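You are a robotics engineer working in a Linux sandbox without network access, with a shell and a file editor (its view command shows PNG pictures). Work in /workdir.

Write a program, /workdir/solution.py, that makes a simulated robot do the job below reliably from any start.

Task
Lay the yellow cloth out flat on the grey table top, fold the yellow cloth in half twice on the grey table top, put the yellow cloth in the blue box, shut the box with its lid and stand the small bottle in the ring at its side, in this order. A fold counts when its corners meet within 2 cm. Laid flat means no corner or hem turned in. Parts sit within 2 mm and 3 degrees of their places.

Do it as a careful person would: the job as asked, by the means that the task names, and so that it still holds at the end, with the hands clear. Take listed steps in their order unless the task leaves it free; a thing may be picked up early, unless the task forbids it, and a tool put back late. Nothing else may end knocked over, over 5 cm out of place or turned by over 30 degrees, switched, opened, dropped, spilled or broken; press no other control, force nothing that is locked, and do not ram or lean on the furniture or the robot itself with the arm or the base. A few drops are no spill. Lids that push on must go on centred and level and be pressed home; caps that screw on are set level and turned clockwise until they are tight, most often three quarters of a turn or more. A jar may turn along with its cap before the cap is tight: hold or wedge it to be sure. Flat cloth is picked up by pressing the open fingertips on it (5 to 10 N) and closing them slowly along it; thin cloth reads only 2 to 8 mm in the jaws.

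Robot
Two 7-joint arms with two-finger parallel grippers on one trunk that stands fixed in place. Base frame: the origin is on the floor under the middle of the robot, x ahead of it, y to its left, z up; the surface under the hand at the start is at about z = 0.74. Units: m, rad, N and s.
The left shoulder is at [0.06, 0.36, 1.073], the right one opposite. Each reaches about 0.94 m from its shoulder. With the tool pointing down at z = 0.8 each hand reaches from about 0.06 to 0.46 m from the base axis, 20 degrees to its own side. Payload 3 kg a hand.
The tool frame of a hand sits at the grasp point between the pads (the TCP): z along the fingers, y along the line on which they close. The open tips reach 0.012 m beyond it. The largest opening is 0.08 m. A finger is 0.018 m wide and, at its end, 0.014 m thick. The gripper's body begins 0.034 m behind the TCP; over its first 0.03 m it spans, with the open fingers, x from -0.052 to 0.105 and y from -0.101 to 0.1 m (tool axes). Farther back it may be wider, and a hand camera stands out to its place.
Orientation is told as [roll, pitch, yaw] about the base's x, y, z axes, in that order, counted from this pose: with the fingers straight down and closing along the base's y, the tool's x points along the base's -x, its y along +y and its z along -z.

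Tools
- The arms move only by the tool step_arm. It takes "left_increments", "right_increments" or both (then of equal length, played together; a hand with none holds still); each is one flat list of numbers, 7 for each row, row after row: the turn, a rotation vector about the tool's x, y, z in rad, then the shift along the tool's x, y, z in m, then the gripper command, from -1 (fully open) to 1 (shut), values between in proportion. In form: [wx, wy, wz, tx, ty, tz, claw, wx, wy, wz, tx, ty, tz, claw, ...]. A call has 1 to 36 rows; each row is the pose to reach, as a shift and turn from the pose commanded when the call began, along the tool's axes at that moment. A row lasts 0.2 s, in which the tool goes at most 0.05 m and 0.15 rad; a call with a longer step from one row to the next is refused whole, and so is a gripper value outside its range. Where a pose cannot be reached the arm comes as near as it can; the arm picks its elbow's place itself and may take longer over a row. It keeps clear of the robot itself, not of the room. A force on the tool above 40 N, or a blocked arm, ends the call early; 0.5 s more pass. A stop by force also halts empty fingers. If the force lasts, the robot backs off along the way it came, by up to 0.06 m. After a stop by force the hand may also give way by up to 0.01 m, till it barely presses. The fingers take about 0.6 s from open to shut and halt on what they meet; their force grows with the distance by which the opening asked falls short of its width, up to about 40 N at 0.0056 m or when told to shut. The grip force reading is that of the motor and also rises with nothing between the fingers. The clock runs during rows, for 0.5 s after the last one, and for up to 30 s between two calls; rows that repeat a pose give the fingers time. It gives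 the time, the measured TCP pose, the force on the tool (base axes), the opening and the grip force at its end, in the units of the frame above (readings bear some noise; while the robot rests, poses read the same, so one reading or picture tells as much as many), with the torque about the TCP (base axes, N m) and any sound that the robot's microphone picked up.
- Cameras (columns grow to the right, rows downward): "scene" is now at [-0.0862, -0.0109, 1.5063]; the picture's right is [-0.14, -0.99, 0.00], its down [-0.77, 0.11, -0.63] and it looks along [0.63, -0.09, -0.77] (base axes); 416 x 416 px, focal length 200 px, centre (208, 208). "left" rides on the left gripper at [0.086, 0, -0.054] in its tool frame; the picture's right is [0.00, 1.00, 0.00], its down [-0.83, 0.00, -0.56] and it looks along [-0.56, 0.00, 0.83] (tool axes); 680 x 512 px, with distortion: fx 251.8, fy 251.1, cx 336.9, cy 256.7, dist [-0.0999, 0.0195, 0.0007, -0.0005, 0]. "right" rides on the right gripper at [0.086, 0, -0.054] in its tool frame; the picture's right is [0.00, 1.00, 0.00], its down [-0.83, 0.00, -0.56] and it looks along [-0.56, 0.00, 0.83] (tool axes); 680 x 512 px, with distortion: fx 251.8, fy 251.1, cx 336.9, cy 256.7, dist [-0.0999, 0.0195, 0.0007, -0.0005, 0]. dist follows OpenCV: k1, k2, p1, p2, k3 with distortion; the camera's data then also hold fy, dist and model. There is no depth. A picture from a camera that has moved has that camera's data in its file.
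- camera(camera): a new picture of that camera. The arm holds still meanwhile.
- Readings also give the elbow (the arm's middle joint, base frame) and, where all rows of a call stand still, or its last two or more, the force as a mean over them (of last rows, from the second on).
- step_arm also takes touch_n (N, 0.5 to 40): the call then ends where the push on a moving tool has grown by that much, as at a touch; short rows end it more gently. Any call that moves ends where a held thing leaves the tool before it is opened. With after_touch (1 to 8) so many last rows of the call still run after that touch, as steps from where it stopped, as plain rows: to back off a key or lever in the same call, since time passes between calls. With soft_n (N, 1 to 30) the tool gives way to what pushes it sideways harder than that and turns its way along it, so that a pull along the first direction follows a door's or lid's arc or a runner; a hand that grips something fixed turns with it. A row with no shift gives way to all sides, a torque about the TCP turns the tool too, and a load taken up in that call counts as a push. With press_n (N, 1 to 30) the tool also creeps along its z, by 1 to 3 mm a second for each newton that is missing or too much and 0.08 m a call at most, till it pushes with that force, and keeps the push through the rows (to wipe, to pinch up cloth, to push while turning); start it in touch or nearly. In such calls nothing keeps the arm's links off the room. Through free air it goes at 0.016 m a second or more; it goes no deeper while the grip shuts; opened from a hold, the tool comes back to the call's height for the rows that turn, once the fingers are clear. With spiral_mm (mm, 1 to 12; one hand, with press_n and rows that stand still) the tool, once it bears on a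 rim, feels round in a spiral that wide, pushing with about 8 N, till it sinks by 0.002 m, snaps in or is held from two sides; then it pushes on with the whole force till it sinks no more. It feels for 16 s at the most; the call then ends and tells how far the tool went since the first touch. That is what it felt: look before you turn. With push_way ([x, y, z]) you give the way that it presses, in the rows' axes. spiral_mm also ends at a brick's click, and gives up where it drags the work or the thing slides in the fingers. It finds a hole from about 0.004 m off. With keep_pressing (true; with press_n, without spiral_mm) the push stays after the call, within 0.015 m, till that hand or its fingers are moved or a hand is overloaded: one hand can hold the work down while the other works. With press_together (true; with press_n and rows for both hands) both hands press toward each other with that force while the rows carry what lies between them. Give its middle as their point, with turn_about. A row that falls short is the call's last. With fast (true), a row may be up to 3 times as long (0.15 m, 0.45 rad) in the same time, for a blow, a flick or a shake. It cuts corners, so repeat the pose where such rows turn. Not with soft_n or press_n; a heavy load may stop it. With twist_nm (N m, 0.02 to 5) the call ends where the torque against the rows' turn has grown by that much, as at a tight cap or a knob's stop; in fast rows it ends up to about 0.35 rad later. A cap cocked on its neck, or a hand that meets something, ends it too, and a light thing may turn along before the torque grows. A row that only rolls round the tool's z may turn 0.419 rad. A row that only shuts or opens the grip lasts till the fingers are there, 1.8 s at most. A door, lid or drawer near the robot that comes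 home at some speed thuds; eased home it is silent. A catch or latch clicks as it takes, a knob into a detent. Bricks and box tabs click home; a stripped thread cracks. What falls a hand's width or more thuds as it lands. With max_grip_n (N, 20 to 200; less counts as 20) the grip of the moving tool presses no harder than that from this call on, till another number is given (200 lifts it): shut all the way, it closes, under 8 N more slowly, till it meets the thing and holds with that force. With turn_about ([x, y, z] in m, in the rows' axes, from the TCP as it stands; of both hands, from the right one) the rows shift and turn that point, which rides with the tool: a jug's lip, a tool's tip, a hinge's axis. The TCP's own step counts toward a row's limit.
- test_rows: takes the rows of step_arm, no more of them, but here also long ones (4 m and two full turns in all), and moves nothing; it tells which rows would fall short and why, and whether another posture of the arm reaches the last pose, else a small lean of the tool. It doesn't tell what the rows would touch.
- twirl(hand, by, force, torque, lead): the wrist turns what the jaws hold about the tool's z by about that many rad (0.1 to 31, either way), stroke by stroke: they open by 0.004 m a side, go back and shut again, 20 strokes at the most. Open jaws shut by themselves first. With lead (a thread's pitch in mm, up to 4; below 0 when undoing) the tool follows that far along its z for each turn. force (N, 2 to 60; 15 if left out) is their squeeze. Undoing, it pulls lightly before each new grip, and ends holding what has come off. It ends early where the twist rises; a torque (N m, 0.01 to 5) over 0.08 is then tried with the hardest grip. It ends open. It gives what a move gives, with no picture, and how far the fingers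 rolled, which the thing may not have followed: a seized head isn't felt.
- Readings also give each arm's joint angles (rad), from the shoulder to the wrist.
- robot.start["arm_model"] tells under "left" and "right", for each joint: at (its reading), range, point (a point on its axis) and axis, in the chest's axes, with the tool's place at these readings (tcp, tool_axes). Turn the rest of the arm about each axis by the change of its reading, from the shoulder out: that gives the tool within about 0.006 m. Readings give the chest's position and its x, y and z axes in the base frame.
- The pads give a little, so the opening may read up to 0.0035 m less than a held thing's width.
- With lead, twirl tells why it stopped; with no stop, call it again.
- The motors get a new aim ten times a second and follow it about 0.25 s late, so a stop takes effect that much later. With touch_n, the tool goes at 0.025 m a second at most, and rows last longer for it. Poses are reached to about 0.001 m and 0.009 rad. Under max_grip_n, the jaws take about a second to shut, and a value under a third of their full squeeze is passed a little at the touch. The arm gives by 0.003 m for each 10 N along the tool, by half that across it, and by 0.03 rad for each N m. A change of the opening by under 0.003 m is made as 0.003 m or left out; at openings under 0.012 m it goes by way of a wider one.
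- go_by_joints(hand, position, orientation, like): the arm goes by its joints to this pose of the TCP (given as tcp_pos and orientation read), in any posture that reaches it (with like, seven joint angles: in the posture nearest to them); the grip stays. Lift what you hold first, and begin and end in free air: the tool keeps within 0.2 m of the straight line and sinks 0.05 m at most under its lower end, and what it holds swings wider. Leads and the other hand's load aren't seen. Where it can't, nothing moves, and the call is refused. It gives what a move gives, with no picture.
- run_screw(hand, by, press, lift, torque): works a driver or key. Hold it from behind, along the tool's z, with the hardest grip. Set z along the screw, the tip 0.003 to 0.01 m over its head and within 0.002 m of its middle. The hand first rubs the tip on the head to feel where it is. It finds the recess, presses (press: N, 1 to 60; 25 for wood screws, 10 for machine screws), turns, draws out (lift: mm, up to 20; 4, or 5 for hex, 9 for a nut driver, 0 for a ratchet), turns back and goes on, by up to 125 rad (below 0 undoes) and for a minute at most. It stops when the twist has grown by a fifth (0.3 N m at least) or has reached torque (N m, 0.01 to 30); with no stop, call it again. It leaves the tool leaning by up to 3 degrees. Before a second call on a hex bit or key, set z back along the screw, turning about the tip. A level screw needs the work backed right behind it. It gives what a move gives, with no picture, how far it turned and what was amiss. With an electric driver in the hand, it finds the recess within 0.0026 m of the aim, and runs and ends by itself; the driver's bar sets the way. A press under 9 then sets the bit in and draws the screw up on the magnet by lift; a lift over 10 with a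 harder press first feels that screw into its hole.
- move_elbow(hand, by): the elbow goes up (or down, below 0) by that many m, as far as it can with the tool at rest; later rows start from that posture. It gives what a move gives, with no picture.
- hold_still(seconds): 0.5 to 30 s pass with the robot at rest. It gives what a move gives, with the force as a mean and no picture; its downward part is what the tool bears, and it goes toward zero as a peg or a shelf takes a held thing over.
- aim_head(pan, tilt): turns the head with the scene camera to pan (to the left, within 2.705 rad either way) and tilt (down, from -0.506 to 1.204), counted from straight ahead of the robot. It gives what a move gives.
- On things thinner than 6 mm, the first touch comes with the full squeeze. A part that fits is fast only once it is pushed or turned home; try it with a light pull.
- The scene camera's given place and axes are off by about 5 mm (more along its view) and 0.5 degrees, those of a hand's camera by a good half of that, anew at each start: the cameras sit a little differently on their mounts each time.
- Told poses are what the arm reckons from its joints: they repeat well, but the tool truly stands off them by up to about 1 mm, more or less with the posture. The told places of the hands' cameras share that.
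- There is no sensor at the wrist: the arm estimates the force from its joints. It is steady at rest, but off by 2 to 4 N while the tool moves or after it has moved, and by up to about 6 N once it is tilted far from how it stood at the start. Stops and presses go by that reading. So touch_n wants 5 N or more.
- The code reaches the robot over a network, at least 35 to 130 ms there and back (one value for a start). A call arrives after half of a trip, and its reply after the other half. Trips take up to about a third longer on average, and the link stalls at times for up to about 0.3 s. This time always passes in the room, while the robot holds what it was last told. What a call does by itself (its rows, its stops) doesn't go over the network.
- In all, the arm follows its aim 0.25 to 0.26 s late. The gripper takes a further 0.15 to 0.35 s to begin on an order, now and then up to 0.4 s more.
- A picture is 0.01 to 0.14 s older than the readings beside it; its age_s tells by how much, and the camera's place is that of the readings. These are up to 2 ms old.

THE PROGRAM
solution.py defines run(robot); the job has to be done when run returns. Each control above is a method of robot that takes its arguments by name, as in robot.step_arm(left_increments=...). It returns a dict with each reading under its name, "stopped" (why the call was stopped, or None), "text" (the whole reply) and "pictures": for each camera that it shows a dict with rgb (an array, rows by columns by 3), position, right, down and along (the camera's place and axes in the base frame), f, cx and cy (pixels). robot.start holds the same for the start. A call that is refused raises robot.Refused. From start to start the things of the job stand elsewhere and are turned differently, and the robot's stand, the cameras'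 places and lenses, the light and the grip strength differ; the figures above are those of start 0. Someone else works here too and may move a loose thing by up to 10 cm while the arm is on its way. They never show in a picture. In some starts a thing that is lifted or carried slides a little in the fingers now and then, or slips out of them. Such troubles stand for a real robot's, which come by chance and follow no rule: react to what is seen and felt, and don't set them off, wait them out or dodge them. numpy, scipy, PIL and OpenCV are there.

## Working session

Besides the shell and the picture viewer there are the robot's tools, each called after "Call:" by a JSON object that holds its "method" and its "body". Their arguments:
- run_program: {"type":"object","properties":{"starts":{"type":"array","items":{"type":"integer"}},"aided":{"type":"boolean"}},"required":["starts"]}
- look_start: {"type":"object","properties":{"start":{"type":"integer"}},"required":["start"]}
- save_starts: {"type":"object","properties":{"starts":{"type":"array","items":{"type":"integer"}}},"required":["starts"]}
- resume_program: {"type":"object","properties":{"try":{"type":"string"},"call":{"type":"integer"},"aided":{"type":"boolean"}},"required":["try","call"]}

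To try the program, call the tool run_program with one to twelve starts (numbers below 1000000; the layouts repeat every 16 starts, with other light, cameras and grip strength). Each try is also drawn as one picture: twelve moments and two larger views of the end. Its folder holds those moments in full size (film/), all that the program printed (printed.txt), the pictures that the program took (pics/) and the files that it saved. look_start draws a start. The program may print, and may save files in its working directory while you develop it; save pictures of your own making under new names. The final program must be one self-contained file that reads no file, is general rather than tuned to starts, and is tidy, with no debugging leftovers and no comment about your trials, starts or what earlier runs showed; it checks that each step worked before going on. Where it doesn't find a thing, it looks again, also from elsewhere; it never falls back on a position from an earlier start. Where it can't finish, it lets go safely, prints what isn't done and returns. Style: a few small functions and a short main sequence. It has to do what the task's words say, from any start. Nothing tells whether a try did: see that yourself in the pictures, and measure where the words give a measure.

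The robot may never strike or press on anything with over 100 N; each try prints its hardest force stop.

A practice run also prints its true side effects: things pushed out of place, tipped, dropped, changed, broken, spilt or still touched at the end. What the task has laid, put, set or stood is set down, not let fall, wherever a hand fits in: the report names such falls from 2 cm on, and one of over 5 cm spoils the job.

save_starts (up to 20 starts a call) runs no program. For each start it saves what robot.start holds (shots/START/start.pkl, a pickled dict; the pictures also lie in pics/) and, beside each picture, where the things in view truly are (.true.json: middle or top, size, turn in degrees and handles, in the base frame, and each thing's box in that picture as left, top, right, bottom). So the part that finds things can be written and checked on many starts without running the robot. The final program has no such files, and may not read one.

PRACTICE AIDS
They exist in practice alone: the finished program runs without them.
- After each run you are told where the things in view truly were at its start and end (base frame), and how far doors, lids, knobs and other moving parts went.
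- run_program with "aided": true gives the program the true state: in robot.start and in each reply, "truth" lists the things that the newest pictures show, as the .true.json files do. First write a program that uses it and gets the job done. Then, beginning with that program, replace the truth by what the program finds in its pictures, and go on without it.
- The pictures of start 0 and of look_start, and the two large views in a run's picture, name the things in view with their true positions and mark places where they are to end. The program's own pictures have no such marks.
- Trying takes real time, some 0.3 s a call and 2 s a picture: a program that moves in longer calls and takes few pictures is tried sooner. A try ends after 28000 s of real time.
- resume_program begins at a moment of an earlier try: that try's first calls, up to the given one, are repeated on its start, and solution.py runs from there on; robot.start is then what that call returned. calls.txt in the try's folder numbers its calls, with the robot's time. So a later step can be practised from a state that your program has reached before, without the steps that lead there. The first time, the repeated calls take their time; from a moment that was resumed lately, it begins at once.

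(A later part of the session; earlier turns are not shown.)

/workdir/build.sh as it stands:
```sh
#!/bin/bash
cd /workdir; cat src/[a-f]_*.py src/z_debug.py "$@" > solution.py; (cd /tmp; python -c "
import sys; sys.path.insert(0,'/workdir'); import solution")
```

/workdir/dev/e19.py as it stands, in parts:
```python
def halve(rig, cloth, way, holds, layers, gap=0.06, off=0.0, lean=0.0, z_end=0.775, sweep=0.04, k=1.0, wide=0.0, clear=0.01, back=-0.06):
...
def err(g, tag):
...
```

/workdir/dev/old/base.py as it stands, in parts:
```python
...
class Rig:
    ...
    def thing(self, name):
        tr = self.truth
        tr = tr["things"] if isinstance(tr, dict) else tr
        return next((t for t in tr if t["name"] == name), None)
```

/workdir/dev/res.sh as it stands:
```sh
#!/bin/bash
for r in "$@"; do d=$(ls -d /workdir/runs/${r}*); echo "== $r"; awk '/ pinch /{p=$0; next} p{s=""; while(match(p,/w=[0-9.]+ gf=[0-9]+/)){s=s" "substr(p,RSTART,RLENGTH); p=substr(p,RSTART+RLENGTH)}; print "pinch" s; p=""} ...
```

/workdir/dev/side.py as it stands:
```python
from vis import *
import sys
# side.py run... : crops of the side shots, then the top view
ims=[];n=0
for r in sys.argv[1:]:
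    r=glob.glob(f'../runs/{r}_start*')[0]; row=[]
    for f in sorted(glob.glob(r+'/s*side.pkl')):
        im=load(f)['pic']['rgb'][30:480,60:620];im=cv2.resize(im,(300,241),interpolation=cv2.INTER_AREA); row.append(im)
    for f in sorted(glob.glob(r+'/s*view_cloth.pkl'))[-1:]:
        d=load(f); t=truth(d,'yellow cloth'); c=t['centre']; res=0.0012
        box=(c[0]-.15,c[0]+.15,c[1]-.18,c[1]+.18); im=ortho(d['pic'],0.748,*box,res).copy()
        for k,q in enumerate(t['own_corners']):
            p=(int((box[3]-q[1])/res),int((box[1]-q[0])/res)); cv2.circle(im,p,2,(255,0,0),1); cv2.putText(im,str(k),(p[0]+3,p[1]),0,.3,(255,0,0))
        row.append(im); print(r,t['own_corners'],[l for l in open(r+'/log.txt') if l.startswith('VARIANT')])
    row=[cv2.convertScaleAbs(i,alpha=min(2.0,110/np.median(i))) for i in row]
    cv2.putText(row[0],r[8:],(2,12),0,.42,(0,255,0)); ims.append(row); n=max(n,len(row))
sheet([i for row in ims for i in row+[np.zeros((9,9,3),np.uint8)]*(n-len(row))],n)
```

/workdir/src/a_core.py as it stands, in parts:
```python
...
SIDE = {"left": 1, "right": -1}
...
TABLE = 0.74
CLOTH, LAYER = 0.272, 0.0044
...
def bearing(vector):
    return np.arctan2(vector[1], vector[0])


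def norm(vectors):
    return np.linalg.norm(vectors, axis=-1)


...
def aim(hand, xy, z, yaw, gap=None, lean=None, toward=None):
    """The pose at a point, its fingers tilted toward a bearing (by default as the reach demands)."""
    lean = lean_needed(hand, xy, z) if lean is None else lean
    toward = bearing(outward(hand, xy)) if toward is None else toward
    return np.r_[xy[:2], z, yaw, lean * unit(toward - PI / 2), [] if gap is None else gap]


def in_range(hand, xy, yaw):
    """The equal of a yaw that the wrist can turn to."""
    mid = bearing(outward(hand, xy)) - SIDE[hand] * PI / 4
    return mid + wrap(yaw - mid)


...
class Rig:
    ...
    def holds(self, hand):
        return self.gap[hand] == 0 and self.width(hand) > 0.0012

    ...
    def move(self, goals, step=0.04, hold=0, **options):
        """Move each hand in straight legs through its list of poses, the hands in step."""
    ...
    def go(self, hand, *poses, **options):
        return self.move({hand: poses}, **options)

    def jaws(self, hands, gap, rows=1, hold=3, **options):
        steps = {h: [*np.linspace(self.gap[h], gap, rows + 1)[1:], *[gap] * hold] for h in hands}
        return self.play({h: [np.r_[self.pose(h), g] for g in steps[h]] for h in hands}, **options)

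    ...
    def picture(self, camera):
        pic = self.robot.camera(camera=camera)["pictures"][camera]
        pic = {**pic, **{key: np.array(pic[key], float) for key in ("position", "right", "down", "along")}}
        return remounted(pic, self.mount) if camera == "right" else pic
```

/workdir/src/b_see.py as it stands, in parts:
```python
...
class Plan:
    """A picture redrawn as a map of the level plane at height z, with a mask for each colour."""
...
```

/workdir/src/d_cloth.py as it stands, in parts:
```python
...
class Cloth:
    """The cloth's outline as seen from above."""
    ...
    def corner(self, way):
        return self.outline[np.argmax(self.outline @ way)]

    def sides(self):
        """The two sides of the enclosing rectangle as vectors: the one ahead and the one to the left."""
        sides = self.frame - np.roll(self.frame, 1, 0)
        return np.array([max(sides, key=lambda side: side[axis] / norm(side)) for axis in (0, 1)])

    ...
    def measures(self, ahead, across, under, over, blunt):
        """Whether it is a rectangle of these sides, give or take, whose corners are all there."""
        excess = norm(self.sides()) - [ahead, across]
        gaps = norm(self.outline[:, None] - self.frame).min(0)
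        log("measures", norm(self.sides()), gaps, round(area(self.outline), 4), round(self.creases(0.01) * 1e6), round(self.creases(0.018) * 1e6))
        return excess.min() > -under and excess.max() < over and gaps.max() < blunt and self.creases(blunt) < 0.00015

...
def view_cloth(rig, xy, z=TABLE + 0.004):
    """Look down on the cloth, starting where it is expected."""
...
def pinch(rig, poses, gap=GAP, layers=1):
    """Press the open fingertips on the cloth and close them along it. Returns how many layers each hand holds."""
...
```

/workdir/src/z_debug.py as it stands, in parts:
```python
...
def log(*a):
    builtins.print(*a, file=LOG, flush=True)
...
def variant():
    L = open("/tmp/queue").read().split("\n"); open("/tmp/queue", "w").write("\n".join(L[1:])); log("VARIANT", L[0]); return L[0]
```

```bash
cd /workdir; python - <<'E'
s=open('dev/e19.py').read()
s=s[:s.index('def run')]+'''
def flip(rig, cloth, gap=0.05, inset=0.033, end=-0.06, z=0.779, wide=0.045, sweep=0.05, rise=0.002, hold=0.055, lean=0.0):
    ahead, way = cloth.sides() / norm(cloth.sides())[:, None]; h = "right"
    def poses(corner, *places, lean=0):
        return [aim(h, corner - hold * ahead + on * way, z, bearing(ahead), None, lean, bearing(way)) for on, z in places]
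    start = cloth.corner(ahead - way)
    pinch(rig, {h: poses(start, (inset, TABLE + 0.016))[0]}, gap, 2)
    rig.go(h, *poses(start, (inset, 0.81), (inset + 0.03, 0.85), (inset + 0.07, 0.85)), step=0.022)
    goal = cloth.corner(ahead + way); rig.picture(h, "mid"); log("FOLD", goal)
    rig.go(h, *poses(goal, (end - 0.015, 0.812), (end, z), lean=lean), step=0.02)
    rig.picture(h, "side")
    rig.jaws([h], wide, hold=2)
    rig.picture(h, "side")
    rig.go(h, *poses(goal, (end + sweep, z + rise), lean=lean), step=0.02)
    rig.picture(h, "side")
    rig.go(h, *poses(goal, (end + sweep, z + 0.05)), step=0.02)

def run(robot):
    g = Rig(robot); V, W = eval(variant())
    c = view_cloth(g, np.array([0.73, 0]))
    ahead, left = c.sides() / norm(c.sides())[:, None]
    halve(g, c, -ahead, {h: 0.124 * SIDE[h] * left for h in SIDE}, 1, wide=0.02, **V)
    c = view_cloth(g, np.array([0.7, 0]), 0.75); c.measures(CLOTH, CLOTH, 0, 0, 0); err(g, 1)
    flip(g, c, **W)
    c = view_cloth(g, c.centre + [0, 0.07], 0.758); c.measures(CLOTH, CLOTH, 0, 0, 0); err(g, 2)
'''
open('dev/e19.py','w').write(s)
E
./build.sh dev/e19.py; cat > /tmp/queue <<'E'
dict(gap=0.05, off=-0.008, clear=0.02), dict()
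dict(gap=0.06, off=-0.008, clear=0.02), dict(gap=0.045, inset=0.028, end=-0.055, wide=0.07, sweep=0.07)
dict(gap=0.07, off=-0.008, clear=0.02), dict(gap=0.06, inset=0.036, end=-0.06, z=0.79, wide=0.06, sweep=0.07)
E
```

```text
(no output)
```

Call:
{"method": "resume_program", "body": {"try": "015_start7", "call": 84, "aided": true}}

```text
start 7: the program crashed; ended at 241 s after 28 calls; force stops 0; side effects: none; picture: runs/045_start7/film.png
truly, at the start (base frame, m): yellow cloth middle [0.542, -0.427, 0.755], its own corners [[0.513, -0.442, 0.743], [0.546, -0.55, 0.745], [0.654, -0.518, 0.743], [0.613, -0.342, 0.743]], 46% lying open; grey table top top [0.597, -0.203, 0.74], turned 90.0 degrees; cloth box top [0.365, -0.699, 0.744], turned -85.0 degrees; blue box middle [0.367, -0.717, 0.762], turned -85.0 degrees; blue lid middle [0.641, -0.644, 0.757], turned -12.0 degrees; small bottle middle [0.575, -0.817, 0.787], turned 84.0 degrees; folded orange t-shirt middle [0.449, -0.165, 0.771], turned -89.0 degrees; folded orange t-shirt middle [0.452, -0.16, 0.75], turned -91.0 degrees; orange t-shirt middle [0.474, 0.234, 0.766], its own corners (two of the hem, then the upper outer ends) [[0.492, 0.227, 0.741], [0.458, 0.285, 0.741], [0.436, 0.321, 0.745], [0.54, 0.161, 0.741]], the middle of its top edge [0.474, 0.349, 0.741], 24% lying open
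truly, at the end (base frame, m): yellow cloth middle [0.705, 0.062, 0.759], its own corners [[0.747, 0.087, 0.803], [0.751, 0.065, 0.814], [0.743, 0.109, 0.743], [0.76, 0.112, 0.761]], 20% lying open; cloth box top [0.365, -0.699, 0.744], turned -85.0 degrees; blue box middle [0.367, -0.717, 0.762], turned -85.0 degrees; blue lid middle [0.641, -0.644, 0.757], turned -12.0 degrees; small bottle middle [0.575, -0.817, 0.787], turned 84.0 degrees; orange t-shirt middle [0.474, 0.234, 0.766], its own corners (two of the hem, then the upper outer ends) [[0.492, 0.227, 0.741], [0.458, 0.285, 0.741], [0.436, 0.321, 0.745], [0.54, 0.161, 0.741]], the middle of its top edge [0.474, 0.349, 0.741], 24% lying open; folded orange t-shirt middle [0.443, -0.16, 0.75], turned -89.0 degrees; folded orange t-shirt middle [0.441, -0.165, 0.771], turned -87.0 degrees
Traceback (most recent call last):
  File "solution.py", line 1074, in run
    flip(g, c, **W)
    ~~~~^^^^^^^^^^^
  File "solution.py", line 1066, in flip
    rig.go(h, *poses(goal, (end + sweep, z + 0.05)), step=0.02)
    ~~~~~~^^^^^^^^^^^^^^^^^^^^^^^^^^^^^^^^^^^^^^^^^^^^^^^^^^^^^
  File "solution.py", line 167, in go
    return self.move({hand: poses}, **options)
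           ~~~~~~~~~^^^^^^^^^^^^^^^^^^^^^^^^^^
  File "solution.py", line 164, in move
    return self.play({h: path + [at[h]] * (hold if path else 1) for h, path in paths.items()}, **options)
           ~~~~~~~~~^^^^^^^^^^^^^^^^^^^^^^^^^^^^^^^^^^^^^^^^^^^^^^^^^^^^^^^^^^^^^^^^^^^^^^^^^^^^^^^^^^^^^
  File "solution.py", line 977, in _play
    return _play0(self, paths, **kw)
  File "solution.py", line 151, in play
    raise Failed("an arm fell short of its aim")
<run_path>.Failed: an arm fell short of its aim
```

Call:
{"method": "resume_program", "body": {"try": "015_start7", "call": 84, "aided": true}}

```text
start 7: the program crashed; ended at 239 s after 27 calls; force stops 0; side effects: plate cloth is still touched; picture: runs/046_start7/film.png
truly, at the start (base frame, m): yellow cloth middle [0.542, -0.427, 0.755], its own corners [[0.513, -0.442, 0.743], [0.546, -0.55, 0.745], [0.654, -0.518, 0.743], [0.613, -0.342, 0.743]], 46% lying open; grey table top top [0.597, -0.203, 0.74], turned 90.0 degrees; cloth box top [0.365, -0.699, 0.744], turned -85.0 degrees; blue box middle [0.367, -0.717, 0.762], turned -85.0 degrees; blue lid middle [0.641, -0.644, 0.757], turned -12.0 degrees; small bottle middle [0.575, -0.817, 0.787], turned 84.0 degrees; folded orange t-shirt middle [0.449, -0.165, 0.771], turned -89.0 degrees; folded orange t-shirt middle [0.452, -0.16, 0.75], turned -91.0 degrees; orange t-shirt middle [0.474, 0.234, 0.766], its own corners (two of the hem, then the upper outer ends) [[0.492, 0.227, 0.741], [0.458, 0.285, 0.741], [0.436, 0.321, 0.745], [0.54, 0.161, 0.741]], the middle of its top edge [0.474, 0.349, 0.741], 24% lying open
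truly, at the end (base frame, m): yellow cloth middle [0.696, 0.062, 0.756], its own corners [[0.755, 0.074, 0.782], [0.708, 0.04, 0.785], [0.776, 0.105, 0.743], [0.764, 0.112, 0.748]], 22% lying open; cloth box top [0.365, -0.699, 0.744], turned -85.0 degrees; blue box middle [0.367, -0.717, 0.762], turned -85.0 degrees; blue lid middle [0.641, -0.644, 0.757], turned -12.0 degrees; small bottle middle [0.575, -0.817, 0.787], turned 84.0 degrees; orange t-shirt middle [0.474, 0.234, 0.766], its own corners (two of the hem, then the upper outer ends) [[0.492, 0.227, 0.741], [0.458, 0.285, 0.741], [0.436, 0.321, 0.745], [0.54, 0.161, 0.741]], the middle of its top edge [0.474, 0.349, 0.741], 24% lying open; folded orange t-shirt middle [0.443, -0.16, 0.75], turned -89.0 degrees; folded orange t-shirt middle [0.441, -0.165, 0.771], turned -87.0 degrees
Traceback (most recent call last):
  File "solution.py", line 1074, in run
    flip(g, c, **W)
    ~~~~^^^^^^^^^^^
  File "solution.py", line 1064, in flip
    rig.go(h, *poses(goal, (end + sweep, z + rise), lean=lean), step=0.02)
    ~~~~~~^^^^^^^^^^^^^^^^^^^^^^^^^^^^^^^^^^^^^^^^^^^^^^^^^^^^^^^^^^^^^^^^
  File "solution.py", line 167, in go
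    return self.move({hand: poses}, **options)
           ~~~~~~~~~^^^^^^^^^^^^^^^^^^^^^^^^^^
  File "solution.py", line 164, in move
    return self.play({h: path + [at[h]] * (hold if path else 1) for h, path in paths.items()}, **options)
           ~~~~~~~~~^^^^^^^^^^^^^^^^^^^^^^^^^^^^^^^^^^^^^^^^^^^^^^^^^^^^^^^^^^^^^^^^^^^^^^^^^^^^^^^^^^^^^
  File "solution.py", line 977, in _play
    return _play0(self, paths, **kw)
  File "solution.py", line 151, in play
    raise Failed("an arm fell short of its aim")
<run_path>.Failed: an arm fell short of its aim
```

Call:
{"method": "resume_program", "body": {"try": "015_start7", "call": 84, "aided": true}}

```text
start 7: the program crashed; ended at 239 s after 26 calls; force stops 0; side effects: plate cloth is still touched; picture: runs/047_start7/film.png
truly, at the start (base frame, m): yellow cloth middle [0.542, -0.427, 0.755], its own corners [[0.513, -0.442, 0.743], [0.546, -0.55, 0.745], [0.654, -0.518, 0.743], [0.613, -0.342, 0.743]], 46% lying open; grey table top top [0.597, -0.203, 0.74], turned 90.0 degrees; cloth box top [0.365, -0.699, 0.744], turned -85.0 degrees; blue box middle [0.367, -0.717, 0.762], turned -85.0 degrees; blue lid middle [0.641, -0.644, 0.757], turned -12.0 degrees; small bottle middle [0.575, -0.817, 0.787], turned 84.0 degrees; folded orange t-shirt middle [0.449, -0.165, 0.771], turned -89.0 degrees; folded orange t-shirt middle [0.452, -0.16, 0.75], turned -91.0 degrees; orange t-shirt middle [0.474, 0.234, 0.766], its own corners (two of the hem, then the upper outer ends) [[0.492, 0.227, 0.741], [0.458, 0.285, 0.741], [0.436, 0.321, 0.745], [0.54, 0.161, 0.741]], the middle of its top edge [0.474, 0.349, 0.741], 24% lying open
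truly, at the end (base frame, m): yellow cloth middle [0.707, 0.058, 0.758], its own corners [[0.762, 0.056, 0.778], [0.769, 0.049, 0.766], [0.784, 0.098, 0.743], [0.769, 0.101, 0.749]], 21% lying open; cloth box top [0.365, -0.699, 0.744], turned -85.0 degrees; blue box middle [0.367, -0.717, 0.762], turned -85.0 degrees; blue lid middle [0.641, -0.644, 0.757], turned -12.0 degrees; small bottle middle [0.575, -0.817, 0.787], turned 84.0 degrees; orange t-shirt middle [0.474, 0.234, 0.766], its own corners (two of the hem, then the upper outer ends) [[0.492, 0.227, 0.741], [0.458, 0.285, 0.741], [0.436, 0.321, 0.745], [0.54, 0.161, 0.741]], the middle of its top edge [0.474, 0.349, 0.741], 24% lying open; folded orange t-shirt middle [0.443, -0.16, 0.75], turned -89.0 degrees; folded orange t-shirt middle [0.441, -0.165, 0.771], turned -87.0 degrees
Traceback (most recent call last):
  File "solution.py", line 1074, in run
    flip(g, c, **W)
    ~~~~^^^^^^^^^^^
  File "solution.py", line 1064, in flip
    rig.go(h, *poses(goal, (end + sweep, z + rise), lean=lean), step=0.02)
    ~~~~~~^^^^^^^^^^^^^^^^^^^^^^^^^^^^^^^^^^^^^^^^^^^^^^^^^^^^^^^^^^^^^^^^
  File "solution.py", line 167, in go
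    return self.move({hand: poses}, **options)
           ~~~~~~~~~^^^^^^^^^^^^^^^^^^^^^^^^^^
  File "solution.py", line 164, in move
    return self.play({h: path + [at[h]] * (hold if path else 1) for h, path in paths.items()}, **options)
           ~~~~~~~~~^^^^^^^^^^^^^^^^^^^^^^^^^^^^^^^^^^^^^^^^^^^^^^^^^^^^^^^^^^^^^^^^^^^^^^^^^^^^^^^^^^^^^
  File "solution.py", line 977, in _play
    return _play0(self, paths, **kw)
  File "solution.py", line 151, in play
    raise Failed("an arm fell short of its aim")
<run_path>.Failed: an arm fell short of its aim
```

```bash
cd /workdir; dev/res.sh 045 046 047; cd dev; sed -i 's/\[30:480,60:620\]/[170:470,150:522]/' side.py; python side.py 045 046 047 > /dev/null
```

```text
== 045
VARIANT dict(gap=0.05, off=-0.008, clear=0.02), dict()
pinch w=0.0041 gf=24 w=0.0059 gf=3
measures [0.1319 0.2851] [0.0024 0.0027 0.0042 0.0049] 0.0357 0 0
ERR1 [15. 5. 26.] [-13. 0. -19.]
pinch w=0.0094 gf=25
== 046
VARIANT dict(gap=0.06, off=-0.008, clear=0.02), dict(gap=0.045, inset=0.028, end=-0.055, wide=0.07, sweep=0.07)
pinch w=0.007 gf=16 w=0.0056 gf=8
measures [0.1384 0.2859] [0.0066 0.0032 0.0086 0.011 ] 0.0379 6 0
ERR1 [3. 7. 9.] [13. -8. -5.]
pinch w=0.0083 gf=7
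== 047
VARIANT dict(gap=0.07, off=-0.008, clear=0.02), dict(gap=0.06, inset=0.036, end=-0.06, z=0.79, wide=0.06, sweep=0.07)
pinch w=0.0049 gf=25 w=0.0049 gf=25
measures [0.1396 0.2851] [0.0037 0.0099 0.0099 0.0025] 0.0377 325 0
ERR1 [-15. 2. 11.] [16. -2. -5.]
pinch w=0.0106 gf=23
```

View /tmp/m.png

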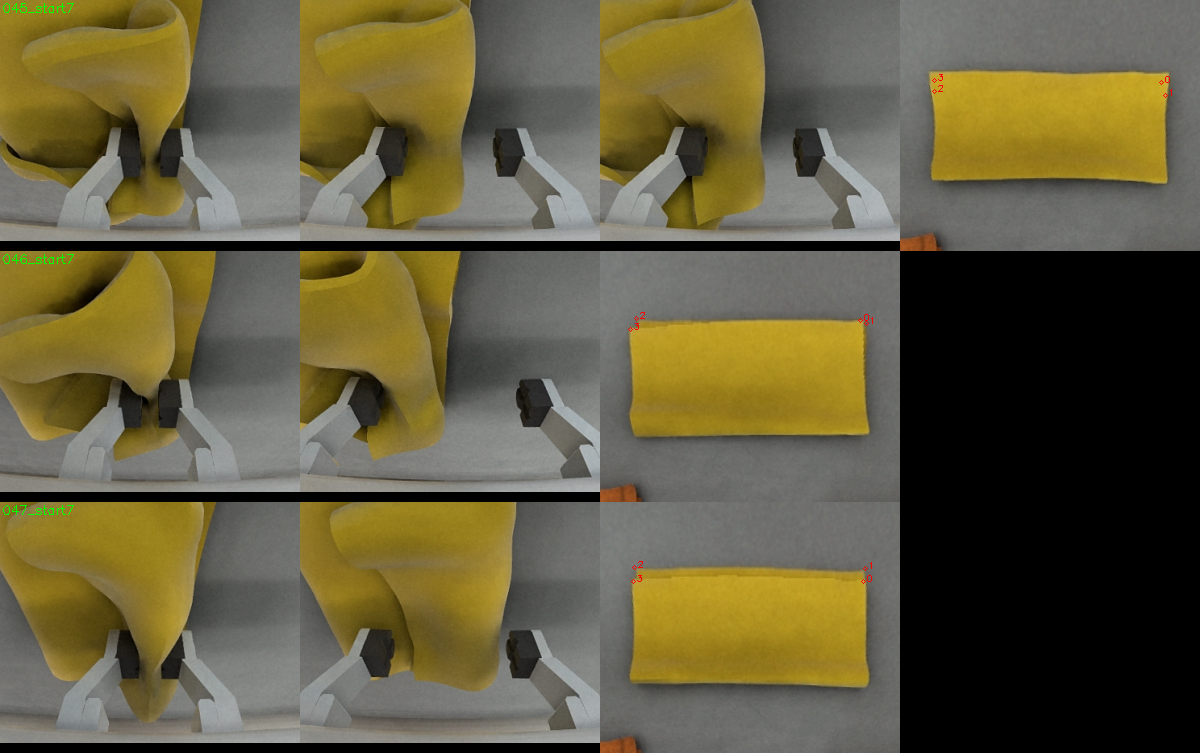

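```bash
cd /workdir; cat > dev/e20.py <<'E'
def halve(rig, cloth, way, holds, layers, end, gap=0.05, off=0.0, z_end=0.775, sweep=0.04, wide=0.0, top=0.91, run=0.2, lean=None):
    along = np.array([-way[1], way[0]]) if layers == 1 else np.array([way[1], -way[0]]) * -1
    def poses(at, *places, wide=wide, lean=None):
        return {h: [aim(h, at + hold * (1 + wide) + on * way, z, in_range(h, at, bearing(-hold) if layers == 1 else bearing(along)), None, lean, None if lean is None else bearing(-way))
                    for on, z in places] for h, hold in holds.items()}
    pinch(rig, {h: p[0] for h, p in poses(cloth.centre, (off, TABLE + 0.016), wide=0).items()}, gap, layers)
    rig.move(poses(cloth.centre, (off, 0.82), (off, top)), step=0.02)
    rig.move(poses(end, (-run, top)), step=0.02, hold=3)
    rig.picture("scene", "side"); err(rig, 0)
    rig.move(poses(end, (0, z_end), lean=lean), step=0.015)
    rig.picture("scene", "side"); err(rig, layers)
    rig.jaws(holds, 0.04, hold=2)
    rig.move(poses(end, (sweep, z_end + 0.002), (sweep + 0.02, z_end + 0.06), lean=lean), step=0.02)

def err(g, tag):
    c = np.array(g.thing("yellow cloth")["own_corners"]) * 1000
    if tag == 0: log("ERR0", *(c - [*c.mean(0)[:2], 740]).round().astype(int))
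    elif tag == 1: log("ERR1", (c[0] - c[1]).round(), (c[3] - c[2]).round())
    else: log("ERR2", *(c - [*c.mean(0)[:2], 740]).round().astype(int), "max", norm(c[:, None, :2] - c[:, :2]).max().round())

def run(robot):
    g = Rig(robot); V, W = eval(variant()); near = 0.568
    c = view_cloth(g, np.array([0.73, 0]))
    ahead, left = c.sides() / norm(c.sides())[:, None]
    halve(g, c, -ahead, {h: 0.124 * SIDE[h] * left for h in SIDE}, 1, np.array([near + 0.07, 0]), wide=0.02, **V)
    c = view_cloth(g, np.array([0.7, 0]), 0.75); c.measures(CLOTH, CLOTH, 0, 0, 0); err(g, 1)
    ahead, left = c.sides() / norm(c.sides())[:, None]
    halve(g, c, -left, {"right": W.pop("x", 0) * ahead}, 2, c.centre - 0.25 * left, z_end=0.782, run=0.25, **W)
    c = view_cloth(g, c.centre - 0.2 * left, 0.758); c.measures(CLOTH, CLOTH, 0, 0, 0); err(g, 2)
E
./build.sh dev/e20.py; cat > /tmp/queue <<'E'
dict(gap=0.05, off=-0.004), dict(gap=0.05, off=-0.012)
dict(gap=0.06, off=-0.004), dict(gap=0.06, off=-0.012, x=0.015)
dict(gap=0.042, off=-0.004), dict(gap=0.045, off=-0.012, x=0.015)
dict(gap=0.07, off=-0.004), dict(gap=0.07, off=-0.012)
E
```

```text
(no output)
```

Call:
{"method": "resume_program", "body": {"try": "015_start7", "call": 84, "aided": true}}

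```text
start 7: the program ran to its end; ended at 241 s after 32 calls; force stops 0; side effects: none; picture: runs/048_start7/film.png
truly, at the start (base frame, m): yellow cloth middle [0.542, -0.427, 0.755], its own corners [[0.513, -0.442, 0.743], [0.546, -0.55, 0.745], [0.654, -0.518, 0.743], [0.613, -0.342, 0.743]], 46% lying open; grey table top top [0.597, -0.203, 0.74], turned 90.0 degrees; cloth box top [0.365, -0.699, 0.744], turned -85.0 degrees; blue box middle [0.367, -0.717, 0.762], turned -85.0 degrees; blue lid middle [0.641, -0.644, 0.757], turned -12.0 degrees; small bottle middle [0.575, -0.817, 0.787], turned 84.0 degrees; folded orange t-shirt middle [0.449, -0.165, 0.771], turned -89.0 degrees; folded orange t-shirt middle [0.452, -0.16, 0.75], turned -91.0 degrees; orange t-shirt middle [0.474, 0.234, 0.766], its own corners (two of the hem, then the upper outer ends) [[0.492, 0.227, 0.741], [0.458, 0.285, 0.741], [0.436, 0.321, 0.745], [0.54, 0.161, 0.741]], the middle of its top edge [0.474, 0.349, 0.741], 24% lying open
truly, at the end (base frame, m): yellow cloth middle [0.682, -0.206, 0.752], its own corners [[0.751, -0.162, 0.743], [0.732, -0.113, 0.744], [0.741, -0.136, 0.75], [0.745, -0.137, 0.755]], 28% lying open; grey table top top [0.597, -0.203, 0.74], turned 90.0 degrees; cloth box top [0.365, -0.699, 0.744], turned -85.0 degrees; blue box middle [0.367, -0.717, 0.762], turned -85.0 degrees; blue lid middle [0.641, -0.644, 0.757], turned -12.0 degrees; small bottle middle [0.575, -0.817, 0.787], turned 84.0 degrees; folded orange t-shirt middle [0.441, -0.165, 0.771], turned -87.0 degrees; orange t-shirt middle [0.474, 0.234, 0.766], its own corners (two of the hem, then the upper outer ends) [[0.492, 0.227, 0.741],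 [0.458, 0.285, 0.741], [0.436, 0.321, 0.745], [0.54, 0.161, 0.741]], the middle of its top edge [0.474, 0.349, 0.741], 24% lying open; folded orange t-shirt middle [0.443, -0.16, 0.75], turned -89.0 degrees
```

Call:
{"method": "resume_program", "body": {"try": "015_start7", "call": 84, "aided": true}}

```text
start 7: the program ran to its end; ended at 242 s after 32 calls; force stops 0; side effects: none; picture: runs/049_start7/film.png
truly, at the start (base frame, m): yellow cloth middle [0.542, -0.427, 0.755], its own corners [[0.513, -0.442, 0.743], [0.546, -0.55, 0.745], [0.654, -0.518, 0.743], [0.613, -0.342, 0.743]], 46% lying open; grey table top top [0.597, -0.203, 0.74], turned 90.0 degrees; cloth box top [0.365, -0.699, 0.744], turned -85.0 degrees; blue box middle [0.367, -0.717, 0.762], turned -85.0 degrees; blue lid middle [0.641, -0.644, 0.757], turned -12.0 degrees; small bottle middle [0.575, -0.817, 0.787], turned 84.0 degrees; folded orange t-shirt middle [0.449, -0.165, 0.771], turned -89.0 degrees; folded orange t-shirt middle [0.452, -0.16, 0.75], turned -91.0 degrees; orange t-shirt middle [0.474, 0.234, 0.766], its own corners (two of the hem, then the upper outer ends) [[0.492, 0.227, 0.741], [0.458, 0.285, 0.741], [0.436, 0.321, 0.745], [0.54, 0.161, 0.741]], the middle of its top edge [0.474, 0.349, 0.741], 24% lying open
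truly, at the end (base frame, m): yellow cloth middle [0.685, -0.215, 0.752], its own corners [[0.757, -0.167, 0.743], [0.747, -0.132, 0.745], [0.752, -0.156, 0.754], [0.751, -0.154, 0.76]], 28% lying open; grey table top top [0.597, -0.203, 0.74], turned 90.0 degrees; cloth box top [0.365, -0.699, 0.744], turned -85.0 degrees; blue box middle [0.367, -0.717, 0.762], turned -85.0 degrees; blue lid middle [0.641, -0.644, 0.757], turned -12.0 degrees; small bottle middle [0.575, -0.817, 0.787], turned 84.0 degrees; folded orange t-shirt middle [0.441, -0.165, 0.771], turned -87.0 degrees; orange t-shirt middle [0.474, 0.234, 0.766], its own corners (two of the hem, then the upper outer ends) [[0.492, 0.227, 0.741], [0.458, 0.285, 0.741], [0.436, 0.321, 0.745], [0.54, 0.161, 0.741]], the middle of its top edge [0.474, 0.349, 0.741], 24% lying open; folded orange t-shirt middle [0.443, -0.16, 0.75], turned -89.0 degrees
```

Call:
{"method": "resume_program", "body": {"try": "015_start7", "call": 84, "aided": true}}

```text
start 7: the program ran to its end; ended at 241 s after 32 calls; force stops 0; side effects: none; picture: runs/050_start7/film.png
truly, at the start (base frame, m): yellow cloth middle [0.542, -0.427, 0.755], its own corners [[0.513, -0.442, 0.743], [0.546, -0.55, 0.745], [0.654, -0.518, 0.743], [0.613, -0.342, 0.743]], 46% lying open; grey table top top [0.597, -0.203, 0.74], turned 90.0 degrees; cloth box top [0.365, -0.699, 0.744], turned -85.0 degrees; blue box middle [0.367, -0.717, 0.762], turned -85.0 degrees; blue lid middle [0.641, -0.644, 0.757], turned -12.0 degrees; small bottle middle [0.575, -0.817, 0.787], turned 84.0 degrees; folded orange t-shirt middle [0.449, -0.165, 0.771], turned -89.0 degrees; folded orange t-shirt middle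 [0.452, -0.16, 0.75], turned -91.0 degrees; orange t-shirt middle [0.474, 0.234, 0.766], its own corners (two of the hem, then the upper outer ends) [[0.492, 0.227, 0.741], [0.458, 0.285, 0.741], [0.436, 0.321, 0.745], [0.54, 0.161, 0.741]], the middle of its top edge [0.474, 0.349, 0.741], 24% lying open
truly, at the end (base frame, m): yellow cloth middle [0.681, -0.204, 0.753], its own corners [[0.774, -0.177, 0.743], [0.754, -0.127, 0.744], [0.749, -0.148, 0.753], [0.741, -0.146, 0.759]], 30% lying open; grey table top top [0.597, -0.203, 0.74], turned 90.0 degrees; cloth box top [0.365, -0.699, 0.744], turned -85.0 degrees; blue box middle [0.367, -0.717, 0.762], turned -85.0 degrees; blue lid middle [0.641, -0.644, 0.757], turned -12.0 degrees; small bottle middle [0.575, -0.817, 0.787], turned 84.0 degrees; folded orange t-shirt middle [0.441, -0.165, 0.771], turned -87.0 degrees; orange t-shirt middle [0.474, 0.234, 0.766], its own corners (two of the hem, then the upper outer ends) [[0.492, 0.227, 0.741], [0.458, 0.285, 0.741], [0.436, 0.321, 0.745], [0.54, 0.161, 0.741]], the middle of its top edge [0.474, 0.349, 0.741], 24% lying open; folded orange t-shirt middle [0.443, -0.16, 0.75], turned -89.0 degrees
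```

Call:
{"method": "resume_program", "body": {"try": "015_start7", "call": 84, "aided": true}}

```text
start 7: the program ran to its end; ended at 244 s after 32 calls; force stops 0; side effects: none; picture: runs/051_start7/film.png
truly, at the start (base frame, m): yellow cloth middle [0.542, -0.427, 0.755], its own corners [[0.513, -0.442, 0.743], [0.546, -0.55, 0.745], [0.654, -0.518, 0.743], [0.613, -0.342, 0.743]], 46% lying open; grey table top top [0.597, -0.203, 0.74], turned 90.0 degrees; cloth box top [0.365, -0.699, 0.744], turned -85.0 degrees; blue box middle [0.367, -0.717, 0.762], turned -85.0 degrees; blue lid middle [0.641, -0.644, 0.757], turned -12.0 degrees; small bottle middle [0.575, -0.817, 0.787], turned 84.0 degrees; folded orange t-shirt middle [0.449, -0.165, 0.771], turned -89.0 degrees; folded orange t-shirt middle [0.452, -0.16, 0.75], turned -91.0 degrees; orange t-shirt middle [0.474, 0.234, 0.766], its own corners (two of the hem, then the upper outer ends) [[0.492, 0.227, 0.741], [0.458, 0.285, 0.741], [0.436, 0.321, 0.745], [0.54, 0.161, 0.741]], the middle of its top edge [0.474, 0.349, 0.741], 24% lying open
truly, at the end (base frame, m): yellow cloth middle [0.671, -0.211, 0.752], its own corners [[0.749, -0.169, 0.743], [0.724, -0.109, 0.744], [0.738, -0.158, 0.754], [0.73, -0.153, 0.759]], 30% lying open; grey table top top [0.597, -0.203, 0.74], turned 90.0 degrees; cloth box top [0.365, -0.699, 0.744], turned -85.0 degrees; blue box middle [0.367, -0.717, 0.762], turned -85.0 degrees; blue lid middle [0.641, -0.644, 0.757], turned -12.0 degrees; small bottle middle [0.575, -0.817, 0.787], turned 84.0 degrees; folded orange t-shirt middle [0.441, -0.165, 0.771], turned -87.0 degrees; folded orange t-shirt middle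 [0.443, -0.16, 0.75], turned -89.0 degrees; orange t-shirt middle [0.474, 0.234, 0.766], its own corners (two of the hem, then the upper outer ends) [[0.492, 0.227, 0.741], [0.458, 0.285, 0.741], [0.436, 0.321, 0.745], [0.54, 0.161, 0.741]], the middle of its top edge [0.474, 0.349, 0.741], 24% lying open
```

```bash
cd /workdir; dev/res.sh 048 049 050 051
```

```text
== 048
VARIANT dict(gap=0.05, off=-0.004), dict(gap=0.05, off=-0.012)
pinch w=0.005 gf=15 w=0.0104 gf=23
ERR0 [8 -136 47] [-8 -138 33] [-8 137 33] [9 137 40]
ERR1 [-7. 0. 12.] [7. 0. 4.]
measures [0.1409 0.2822] [0.003 0.0084 0.0064 0.003 ] 0.0378 0 0
ERR1 [-7. 0. 12.] [7. 0. 4.]
pinch w=0.0085 gf=24
ERR0 [2 -20 35] [-4 -5 11] [0 10 42] [2 15 48]
ERR2 [9 -25 3] [-10 24 4] [-2 1 10] [3 0 15] max 53.0
measures [0.1427 0.163 ] [0.0223 0.015 0.0074 0.0223] 0.0204 340 155
ERR2 [9 -25 3] [-10 24 4] [-1 1 10] [3 0 15] max 53.0
== 049
VARIANT dict(gap=0.06, off=-0.004), dict(gap=0.06, off=-0.012, x=0.015)
pinch w=0.0104 gf=23 w=0.0103 gf=24
ERR0 [7 -135 46] [-7 -138 33] [-9 136 31] [9 136 45]
ERR1 [-3. 2. 12.] [-2. 2. 5.]
measures [0.1406 0.2822] [0.0035 0.0062 0.0073 0.0037] 0.0378 0 0
ERR1 [-3. 2. 12.] [-3. 2. 6.]
pinch w=0.0088 gf=25
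ERR0 [3 -20 40] [-2 -8 26] [1 10 54] [-1 18 61]
ERR2 [6 -15 3] [-4 20 4] [0 -4 14] [0 -2 20] max 36.0
measures [0.1421 0.1581] [0.0158 0.0056 0.0144 0.0179] 0.0202 257 87
ERR2 [5 -15 3] [-5 20 5] [0 -4 14] [-1 -2 20] max 36.0
== 050
VARIANT dict(gap=0.042, off=-0.004), dict(gap=0.045, off=-0.012, x=0.015)
pinch w=0.0041 gf=25 w=0.0043 gf=25
ERR0 [12 -134 49] [-8 -140 34] [-12 134 19] [8 140 46]
ERR1 [-6. 6. 11.] [-8. 4. 5.]
measures [0.1379 0.2855] [0.0089 0.0075 0.0121 0.0038] 0.0371 0 0
ERR1 [-6. 5. 11.] [-8. 5. 5.]
pinch w=0.0083 gf=24
ERR0 [18 -22 49] [-2 -10 16] [-4 13 42] [-12 19 49]
ERR2 [20 -28 3] [0 22 4] [-6 2 13] [-14 4 19] max 54.0
measures [0.1497 0.1577] [0.0099 0.0043 0.0283 0.0189] 0.0208 556 250
ERR2 [20 -28 3] [0 22 4] [-6 2 13] [-14 4 19] max 54.0
== 051
VARIANT dict(gap=0.07, off=-0.004), dict(gap=0.07, off=-0.012)
pinch w=0.005 gf=25 w=0.0083 gf=25
ERR0 [3 -134 60] [-15 -140 46] [2 136 39] [10 139 61]
ERR1 [-2. 6. 11.] [-10. 4. 5.]
measures [0.1382 0.2849] [0.0087 0.0089 0.0104 0.0031] 0.0372 258 257
ERR1 [-2. 6. 11.] [-10. 4. 5.]
pinch w=0.0081 gf=24
ERR0 [10 -18 43] [-5 -8 3] [2 11 55] [-7 15 61]
ERR2 [14 -22 3] [-11 38 4] [2 -11 14] [-5 -6 19] max 65.0
measures [0.14 0.176] [0.0175 0.0108 0.0226 0.0228] 0.021 437 324
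ERR2 [14 -22 3] [-11 38 4] [3 -11 14] [-5 -6 19] max 65.0
```

```bash
cd /workdir; python - <<'E'
s=open('dev/e20.py').read()
s=s[:s.index('def run')].replace('    rig.picture("scene", "side"); err(rig, 0)\n','').replace('    rig.picture("scene", "side"); err(rig, layers)\n','')+'''
def flip(rig, cloth, gap=0.042, inset=0.027, end=-0.055, z=0.777, wide=0.05, sweep=0.06, rise=0.0, hold=0.055, press=9, tilt=0):
    ahead, way = cloth.sides() / norm(cloth.sides())[:, None]; h = "right"
    def poses(corner, *places):
        return [aim(h, corner - hold * ahead + on * way, z, bearing(ahead)) for on, z in places]
    start = cloth.corner(ahead - way)
    pose = poses(start, (inset, TABLE + 0.016))[0]
    pose[4] += tilt
    pinch(rig, {h: pose}, gap, 2)
    rig.go(h, *poses(start, (inset, 0.81), (inset - 0.04, 0.862), (inset + 0.025, 0.85)), step=0.022)
    goal = Cloth(Plan(rig.picture(h), TABLE + 0.008, start + 0.14 * way, 0.2, 0.001)).corner(ahead + way); log("FOLD", goal)
    rig.go(h, *poses(goal, (end - 0.015, 0.812), (end, z)), step=0.02)
    rig.picture(h, "side")
    rig.jaws([h], wide, hold=2)
    rig.picture(h, "side")
    rig.go(h, *poses(goal, (end + sweep, z + rise)), step=0.02)
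    rig.picture(h, "side")
    rig.go(h, *poses(goal, (end + sweep, z + 0.05)), step=0.02)

def run(robot):
    g = Rig(robot); V, W = eval(variant()); near = 0.568
    c = view_cloth(g, np.array([0.73, 0]))
    ahead, left = c.sides() / norm(c.sides())[:, None]
    halve(g, c, -ahead, {h: 0.124 * SIDE[h] * left for h in SIDE}, 1, np.array([near + 0.07, -0.03]), wide=0.02, **V)
    c = view_cloth(g, np.array([0.7, 0]), 0.75); c.measures(CLOTH, CLOTH, 0, 0, 0); err(g, 1)
    flip(g, c, **W)
    c = view_cloth(g, c.centre, 0.758); c.measures(CLOTH, CLOTH, 0, 0, 0); err(g, 2)
'''
open('dev/e21.py','w').write(s)
E
./build.sh dev/e21.py; cat > /tmp/queue <<'E'
dict(gap=0.055, off=-0.003), dict()
dict(gap=0.06, off=-0.003), dict(gap=0.05, inset=0.028, z=0.774, sweep=0.07, end=-0.06)
dict(gap=0.058, off=-0.002), dict(gap=0.045, inset=0.018, tilt=0.16, end=-0.05)
dict(gap=0.062, off=-0.002), dict(gap=0.035, inset=0.014, tilt=0.18, end=-0.045)
E
```

```text
(no output)
```

Call:
{"method": "resume_program", "body": {"try": "015_start7", "call": 84, "aided": true}}

```text
start 7: the program ran to its end; ended at 245 s after 34 calls; force stops 0; side effects: none; picture: runs/052_start7/film.png
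truly, at the start (base frame, m): yellow cloth middle [0.542, -0.427, 0.755], its own corners [[0.513, -0.442, 0.743], [0.546, -0.55, 0.745], [0.654, -0.518, 0.743], [0.613, -0.342, 0.743]], 46% lying open; grey table top top [0.597, -0.203, 0.74], turned 90.0 degrees; cloth box top [0.365, -0.699, 0.744], turned -85.0 degrees; blue box middle [0.367, -0.717, 0.762], turned -85.0 degrees; blue lid middle [0.641, -0.644, 0.757], turned -12.0 degrees; small bottle middle [0.575, -0.817, 0.787], turned 84.0 degrees; folded orange t-shirt middle [0.449, -0.165, 0.771], turned -89.0 degrees; folded orange t-shirt middle [0.452, -0.16, 0.75], turned -91.0 degrees; orange t-shirt middle [0.474, 0.234, 0.766], its own corners (two of the hem, then the upper outer ends) [[0.492, 0.227, 0.741], [0.458, 0.285, 0.741], [0.436, 0.321, 0.745], [0.54, 0.161, 0.741]], the middle of its top edge [0.474, 0.349, 0.741], 24% lying open
truly, at the end (base frame, m): yellow cloth middle [0.831, -0.085, 0.753], its own corners [[0.947, -0.122, 0.783], [0.947, -0.122, 0.772], [0.741, 0.009, 0.743], [0.748, 0.017, 0.745]], 37% lying open; grey table top top [0.597, -0.203, 0.74], turned 90.0 degrees; blue lid middle [0.641, -0.644, 0.757], turned -12.0 degrees; orange t-shirt middle [0.474, 0.234, 0.766], its own corners (two of the hem, then the upper outer ends) [[0.492, 0.227, 0.741], [0.458, 0.285, 0.741], [0.436, 0.321, 0.745], [0.54, 0.161, 0.741]], the middle of its top edge [0.474, 0.349, 0.741], 24% lying open; folded orange t-shirt middle [0.441, -0.165, 0.771], turned -87.0 degrees; folded orange t-shirt middle [0.443, -0.16, 0.75], turned -89.0 degrees
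```

Call:
{"method": "resume_program", "body": {"try": "015_start7", "call": 84, "aided": true}}

```text
start 7: the program ran to its end; ended at 246 s after 34 calls; force stops 0; side effects: none; picture: runs/053_start7/film.png
truly, at the start (base frame, m): yellow cloth middle [0.542, -0.427, 0.755], its own corners [[0.513, -0.442, 0.743], [0.546, -0.55, 0.745], [0.654, -0.518, 0.743], [0.613, -0.342, 0.743]], 46% lying open; grey table top top [0.597, -0.203, 0.74], turned 90.0 degrees; cloth box top [0.365, -0.699, 0.744], turned -85.0 degrees; blue box middle [0.367, -0.717, 0.762], turned -85.0 degrees; blue lid middle [0.641, -0.644, 0.757], turned -12.0 degrees; small bottle middle [0.575, -0.817, 0.787], turned 84.0 degrees; folded orange t-shirt middle [0.449, -0.165, 0.771], turned -89.0 degrees; folded orange t-shirt middle [0.452, -0.16, 0.75], turned -91.0 degrees; orange t-shirt middle [0.474, 0.234, 0.766], its own corners (two of the hem, then the upper outer ends) [[0.492, 0.227, 0.741], [0.458, 0.285, 0.741], [0.436, 0.321, 0.745], [0.54, 0.161, 0.741]], the middle of its top edge [0.474, 0.349, 0.741], 24% lying open
truly, at the end (base frame, m): yellow cloth middle [0.84, -0.08, 0.755], its own corners [[0.947, -0.122, 0.778], [0.947, -0.118, 0.767], [0.755, 0.015, 0.743], [0.752, 0.012, 0.749]], 34% lying open; grey table top top [0.597, -0.203, 0.74], turned 90.0 degrees; blue lid middle [0.641, -0.644, 0.757], turned -12.0 degrees; orange t-shirt middle [0.474, 0.234, 0.766], its own corners (two of the hem, then the upper outer ends) [[0.492, 0.227, 0.741], [0.458, 0.285, 0.741], [0.436, 0.321, 0.745], [0.54, 0.161, 0.741]], the middle of its top edge [0.474, 0.349, 0.741], 24% lying open; folded orange t-shirt middle [0.441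, -0.165, 0.771], turned -87.0 degrees
```

Call:
{"method": "resume_program", "body": {"try": "015_start7", "call": 84, "aided": true}}

```text
start 7: the program ran to its end; ended at 243 s after 34 calls; force stops 0; side effects: none; picture: runs/054_start7/film.png
truly, at the start (base frame, m): yellow cloth middle [0.542, -0.427, 0.755], its own corners [[0.513, -0.442, 0.743], [0.546, -0.55, 0.745], [0.654, -0.518, 0.743], [0.613, -0.342, 0.743]], 46% lying open; grey table top top [0.597, -0.203, 0.74], turned 90.0 degrees; cloth box top [0.365, -0.699, 0.744], turned -85.0 degrees; blue box middle [0.367, -0.717, 0.762], turned -85.0 degrees; blue lid middle [0.641, -0.644, 0.757], turned -12.0 degrees; small bottle middle [0.575, -0.817, 0.787], turned 84.0 degrees; folded orange t-shirt middle [0.449, -0.165, 0.771], turned -89.0 degrees; folded orange t-shirt middle [0.452, -0.16, 0.75], turned -91.0 degrees; orange t-shirt middle [0.474, 0.234, 0.766], its own corners (two of the hem, then the upper outer ends) [[0.492, 0.227, 0.741], [0.458, 0.285, 0.741], [0.436, 0.321, 0.745], [0.54, 0.161, 0.741]], the middle of its top edge [0.474, 0.349, 0.741], 24% lying open
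truly, at the end (base frame, m): yellow cloth middle [0.805, -0.117, 0.75], its own corners [[0.947, -0.152, 0.764], [0.9, -0.227, 0.745], [0.784, 0.019, 0.743], [0.802, -0.007, 0.748]], 45% lying open; grey table top top [0.597, -0.203, 0.74], turned 90.0 degrees; blue box middle [0.367, -0.717, 0.762], turned -85.0 degrees; blue lid middle [0.641, -0.644, 0.757], turned -12.0 degrees; orange t-shirt middle [0.474, 0.234, 0.766], its own corners (two of the hem, then the upper outer ends) [[0.492, 0.227, 0.741], [0.458, 0.285, 0.741], [0.436, 0.321, 0.745], [0.54, 0.161, 0.741]], the middle of its top edge [0.474, 0.349, 0.741], 24% lying open; folded orange t-shirt middle [0.441, -0.165, 0.771], turned -87.0 degrees; folded orange t-shirt middle [0.443, -0.16, 0.75], turned -89.0 degrees
```

Call:
{"method": "resume_program", "body": {"try": "015_start7", "call": 84, "aided": true}}

```text
start 7: the program ran to its end; ended at 244 s after 32 calls; force stops 0; side effects: none; picture: runs/055_start7/film.png
truly, at the start (base frame, m): yellow cloth middle [0.542, -0.427, 0.755], its own corners [[0.513, -0.442, 0.743], [0.546, -0.55, 0.745], [0.654, -0.518, 0.743], [0.613, -0.342, 0.743]], 46% lying open; grey table top top [0.597, -0.203, 0.74], turned 90.0 degrees; cloth box top [0.365, -0.699, 0.744], turned -85.0 degrees; blue box middle [0.367, -0.717, 0.762], turned -85.0 degrees; blue lid middle [0.641, -0.644, 0.757], turned -12.0 degrees; small bottle middle [0.575, -0.817, 0.787], turned 84.0 degrees; folded orange t-shirt middle [0.449, -0.165, 0.771], turned -89.0 degrees; folded orange t-shirt middle [0.452, -0.16, 0.75], turned -91.0 degrees; orange t-shirt middle [0.474, 0.234, 0.766], its own corners (two of the hem, then the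 upper outer ends) [[0.492, 0.227, 0.741], [0.458, 0.285, 0.741], [0.436, 0.321, 0.745], [0.54, 0.161, 0.741]], the middle of its top edge [0.474, 0.349, 0.741], 24% lying open
truly, at the end (base frame, m): yellow cloth middle [0.695, -0.058, 0.752], its own corners [[0.735, 0.037, 0.755], [0.777, -0.181, 0.752], [0.747, 0.049, 0.743], [0.763, 0.017, 0.744]], 36% lying open; grey table top top [0.597, -0.203, 0.74], turned 90.0 degrees; blue box middle [0.367, -0.717, 0.762], turned -85.0 degrees; blue lid middle [0.641, -0.644, 0.757], turned -12.0 degrees; small bottle middle [0.575, -0.817, 0.787], turned 84.0 degrees; orange t-shirt middle [0.474, 0.234, 0.766], its own corners (two of the hem, then the upper outer ends) [[0.492, 0.227, 0.741], [0.458, 0.285, 0.741], [0.436, 0.321, 0.745], [0.54, 0.161, 0.741]], the middle of its top edge [0.474, 0.349, 0.741], 24% lying open; folded orange t-shirt middle [0.441, -0.165, 0.771], turned -87.0 degrees; folded orange t-shirt middle [0.443, -0.16, 0.75], turned -89.0 degrees
```

```bash
cd /workdir; dev/res.sh 052 053 054 055; cd dev;  python side.py 052 053 054 055 > /dev/null
```

```text
== 052
VARIANT dict(gap=0.055, off=-0.003), dict()
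pinch w=0.0047 gf=25 w=0.0104 gf=23
measures [0.1412 0.2822] [0.0038 0.0073 0.01 0.003 ] 0.0378 0 0
ERR1 [-6. -1. 12.] [11. -3. 2.]
pinch w=0.0085 gf=25
measures [0.2604 0.1384] [0.005 0.0817 0.0273 0.0067] 0.0273 2061 1657
ERR2 [101 -68 43] [101 -68 32] [-105 64 3] [-98 72 5] max 244.0
== 053
VARIANT dict(gap=0.06, off=-0.003), dict(gap=0.05, inset=0.028, z=0.774, sweep=0.07, end=-0.06)
pinch w=0.0103 gf=25 w=0.0101 gf=25
measures [0.1399 0.2831] [0.0037 0.0069 0.0071 0.0043] 0.0378 0 0
ERR1 [-7. 1. 12.] [-4. 3. 5.]
pinch w=0.0104 gf=20
measures [0.2495 0.1353] [0.0027 0.0685 0.0217 0.0041] 0.0261 2403 1785
ERR2 [97 -69 38] [97 -65 27] [-95 68 3] [-98 65 9] max 237.0
== 054
VARIANT dict(gap=0.058, off=-0.002), dict(gap=0.045, inset=0.018, tilt=0.16, end=-0.05)
pinch w=0.0104 gf=23 w=0.0104 gf=23
measures [0.1399 0.2813] [0.0037 0.0053 0.0072 0.0038] 0.0376 0 0
ERR1 [-7. 2. 12.] [-4. 2. 6.]
pinch w=0.0041 gf=25
measures [0.1738 0.2818] [0.0161 0.0095 0.0204 0.054 ] 0.0315 1202 878
ERR2 [89 -60 24] [42 -135 5] [-74 111 3] [-56 85 8] max 272.0
== 055
VARIANT dict(gap=0.062, off=-0.002), dict(gap=0.035, inset=0.014, tilt=0.18, end=-0.045)
pinch w=0.0104 gf=24 w=0.0061 gf=17
measures [0.1413 0.2849] [0.0049 0.0087 0.0076 0.004 ] 0.0375 1 1
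ERR1 [13. 6. 10.] [0. 9. 5.]
pinch w=0.0034 gf=25
measures [0.1464 0.2397] [0.0203 0.0816 0.0069 0.0138] 0.0247 2823 2228
ERR2 [-20 56 15] [22 -162 12] [-8 68 3] [8 36 4] max 232.0
```

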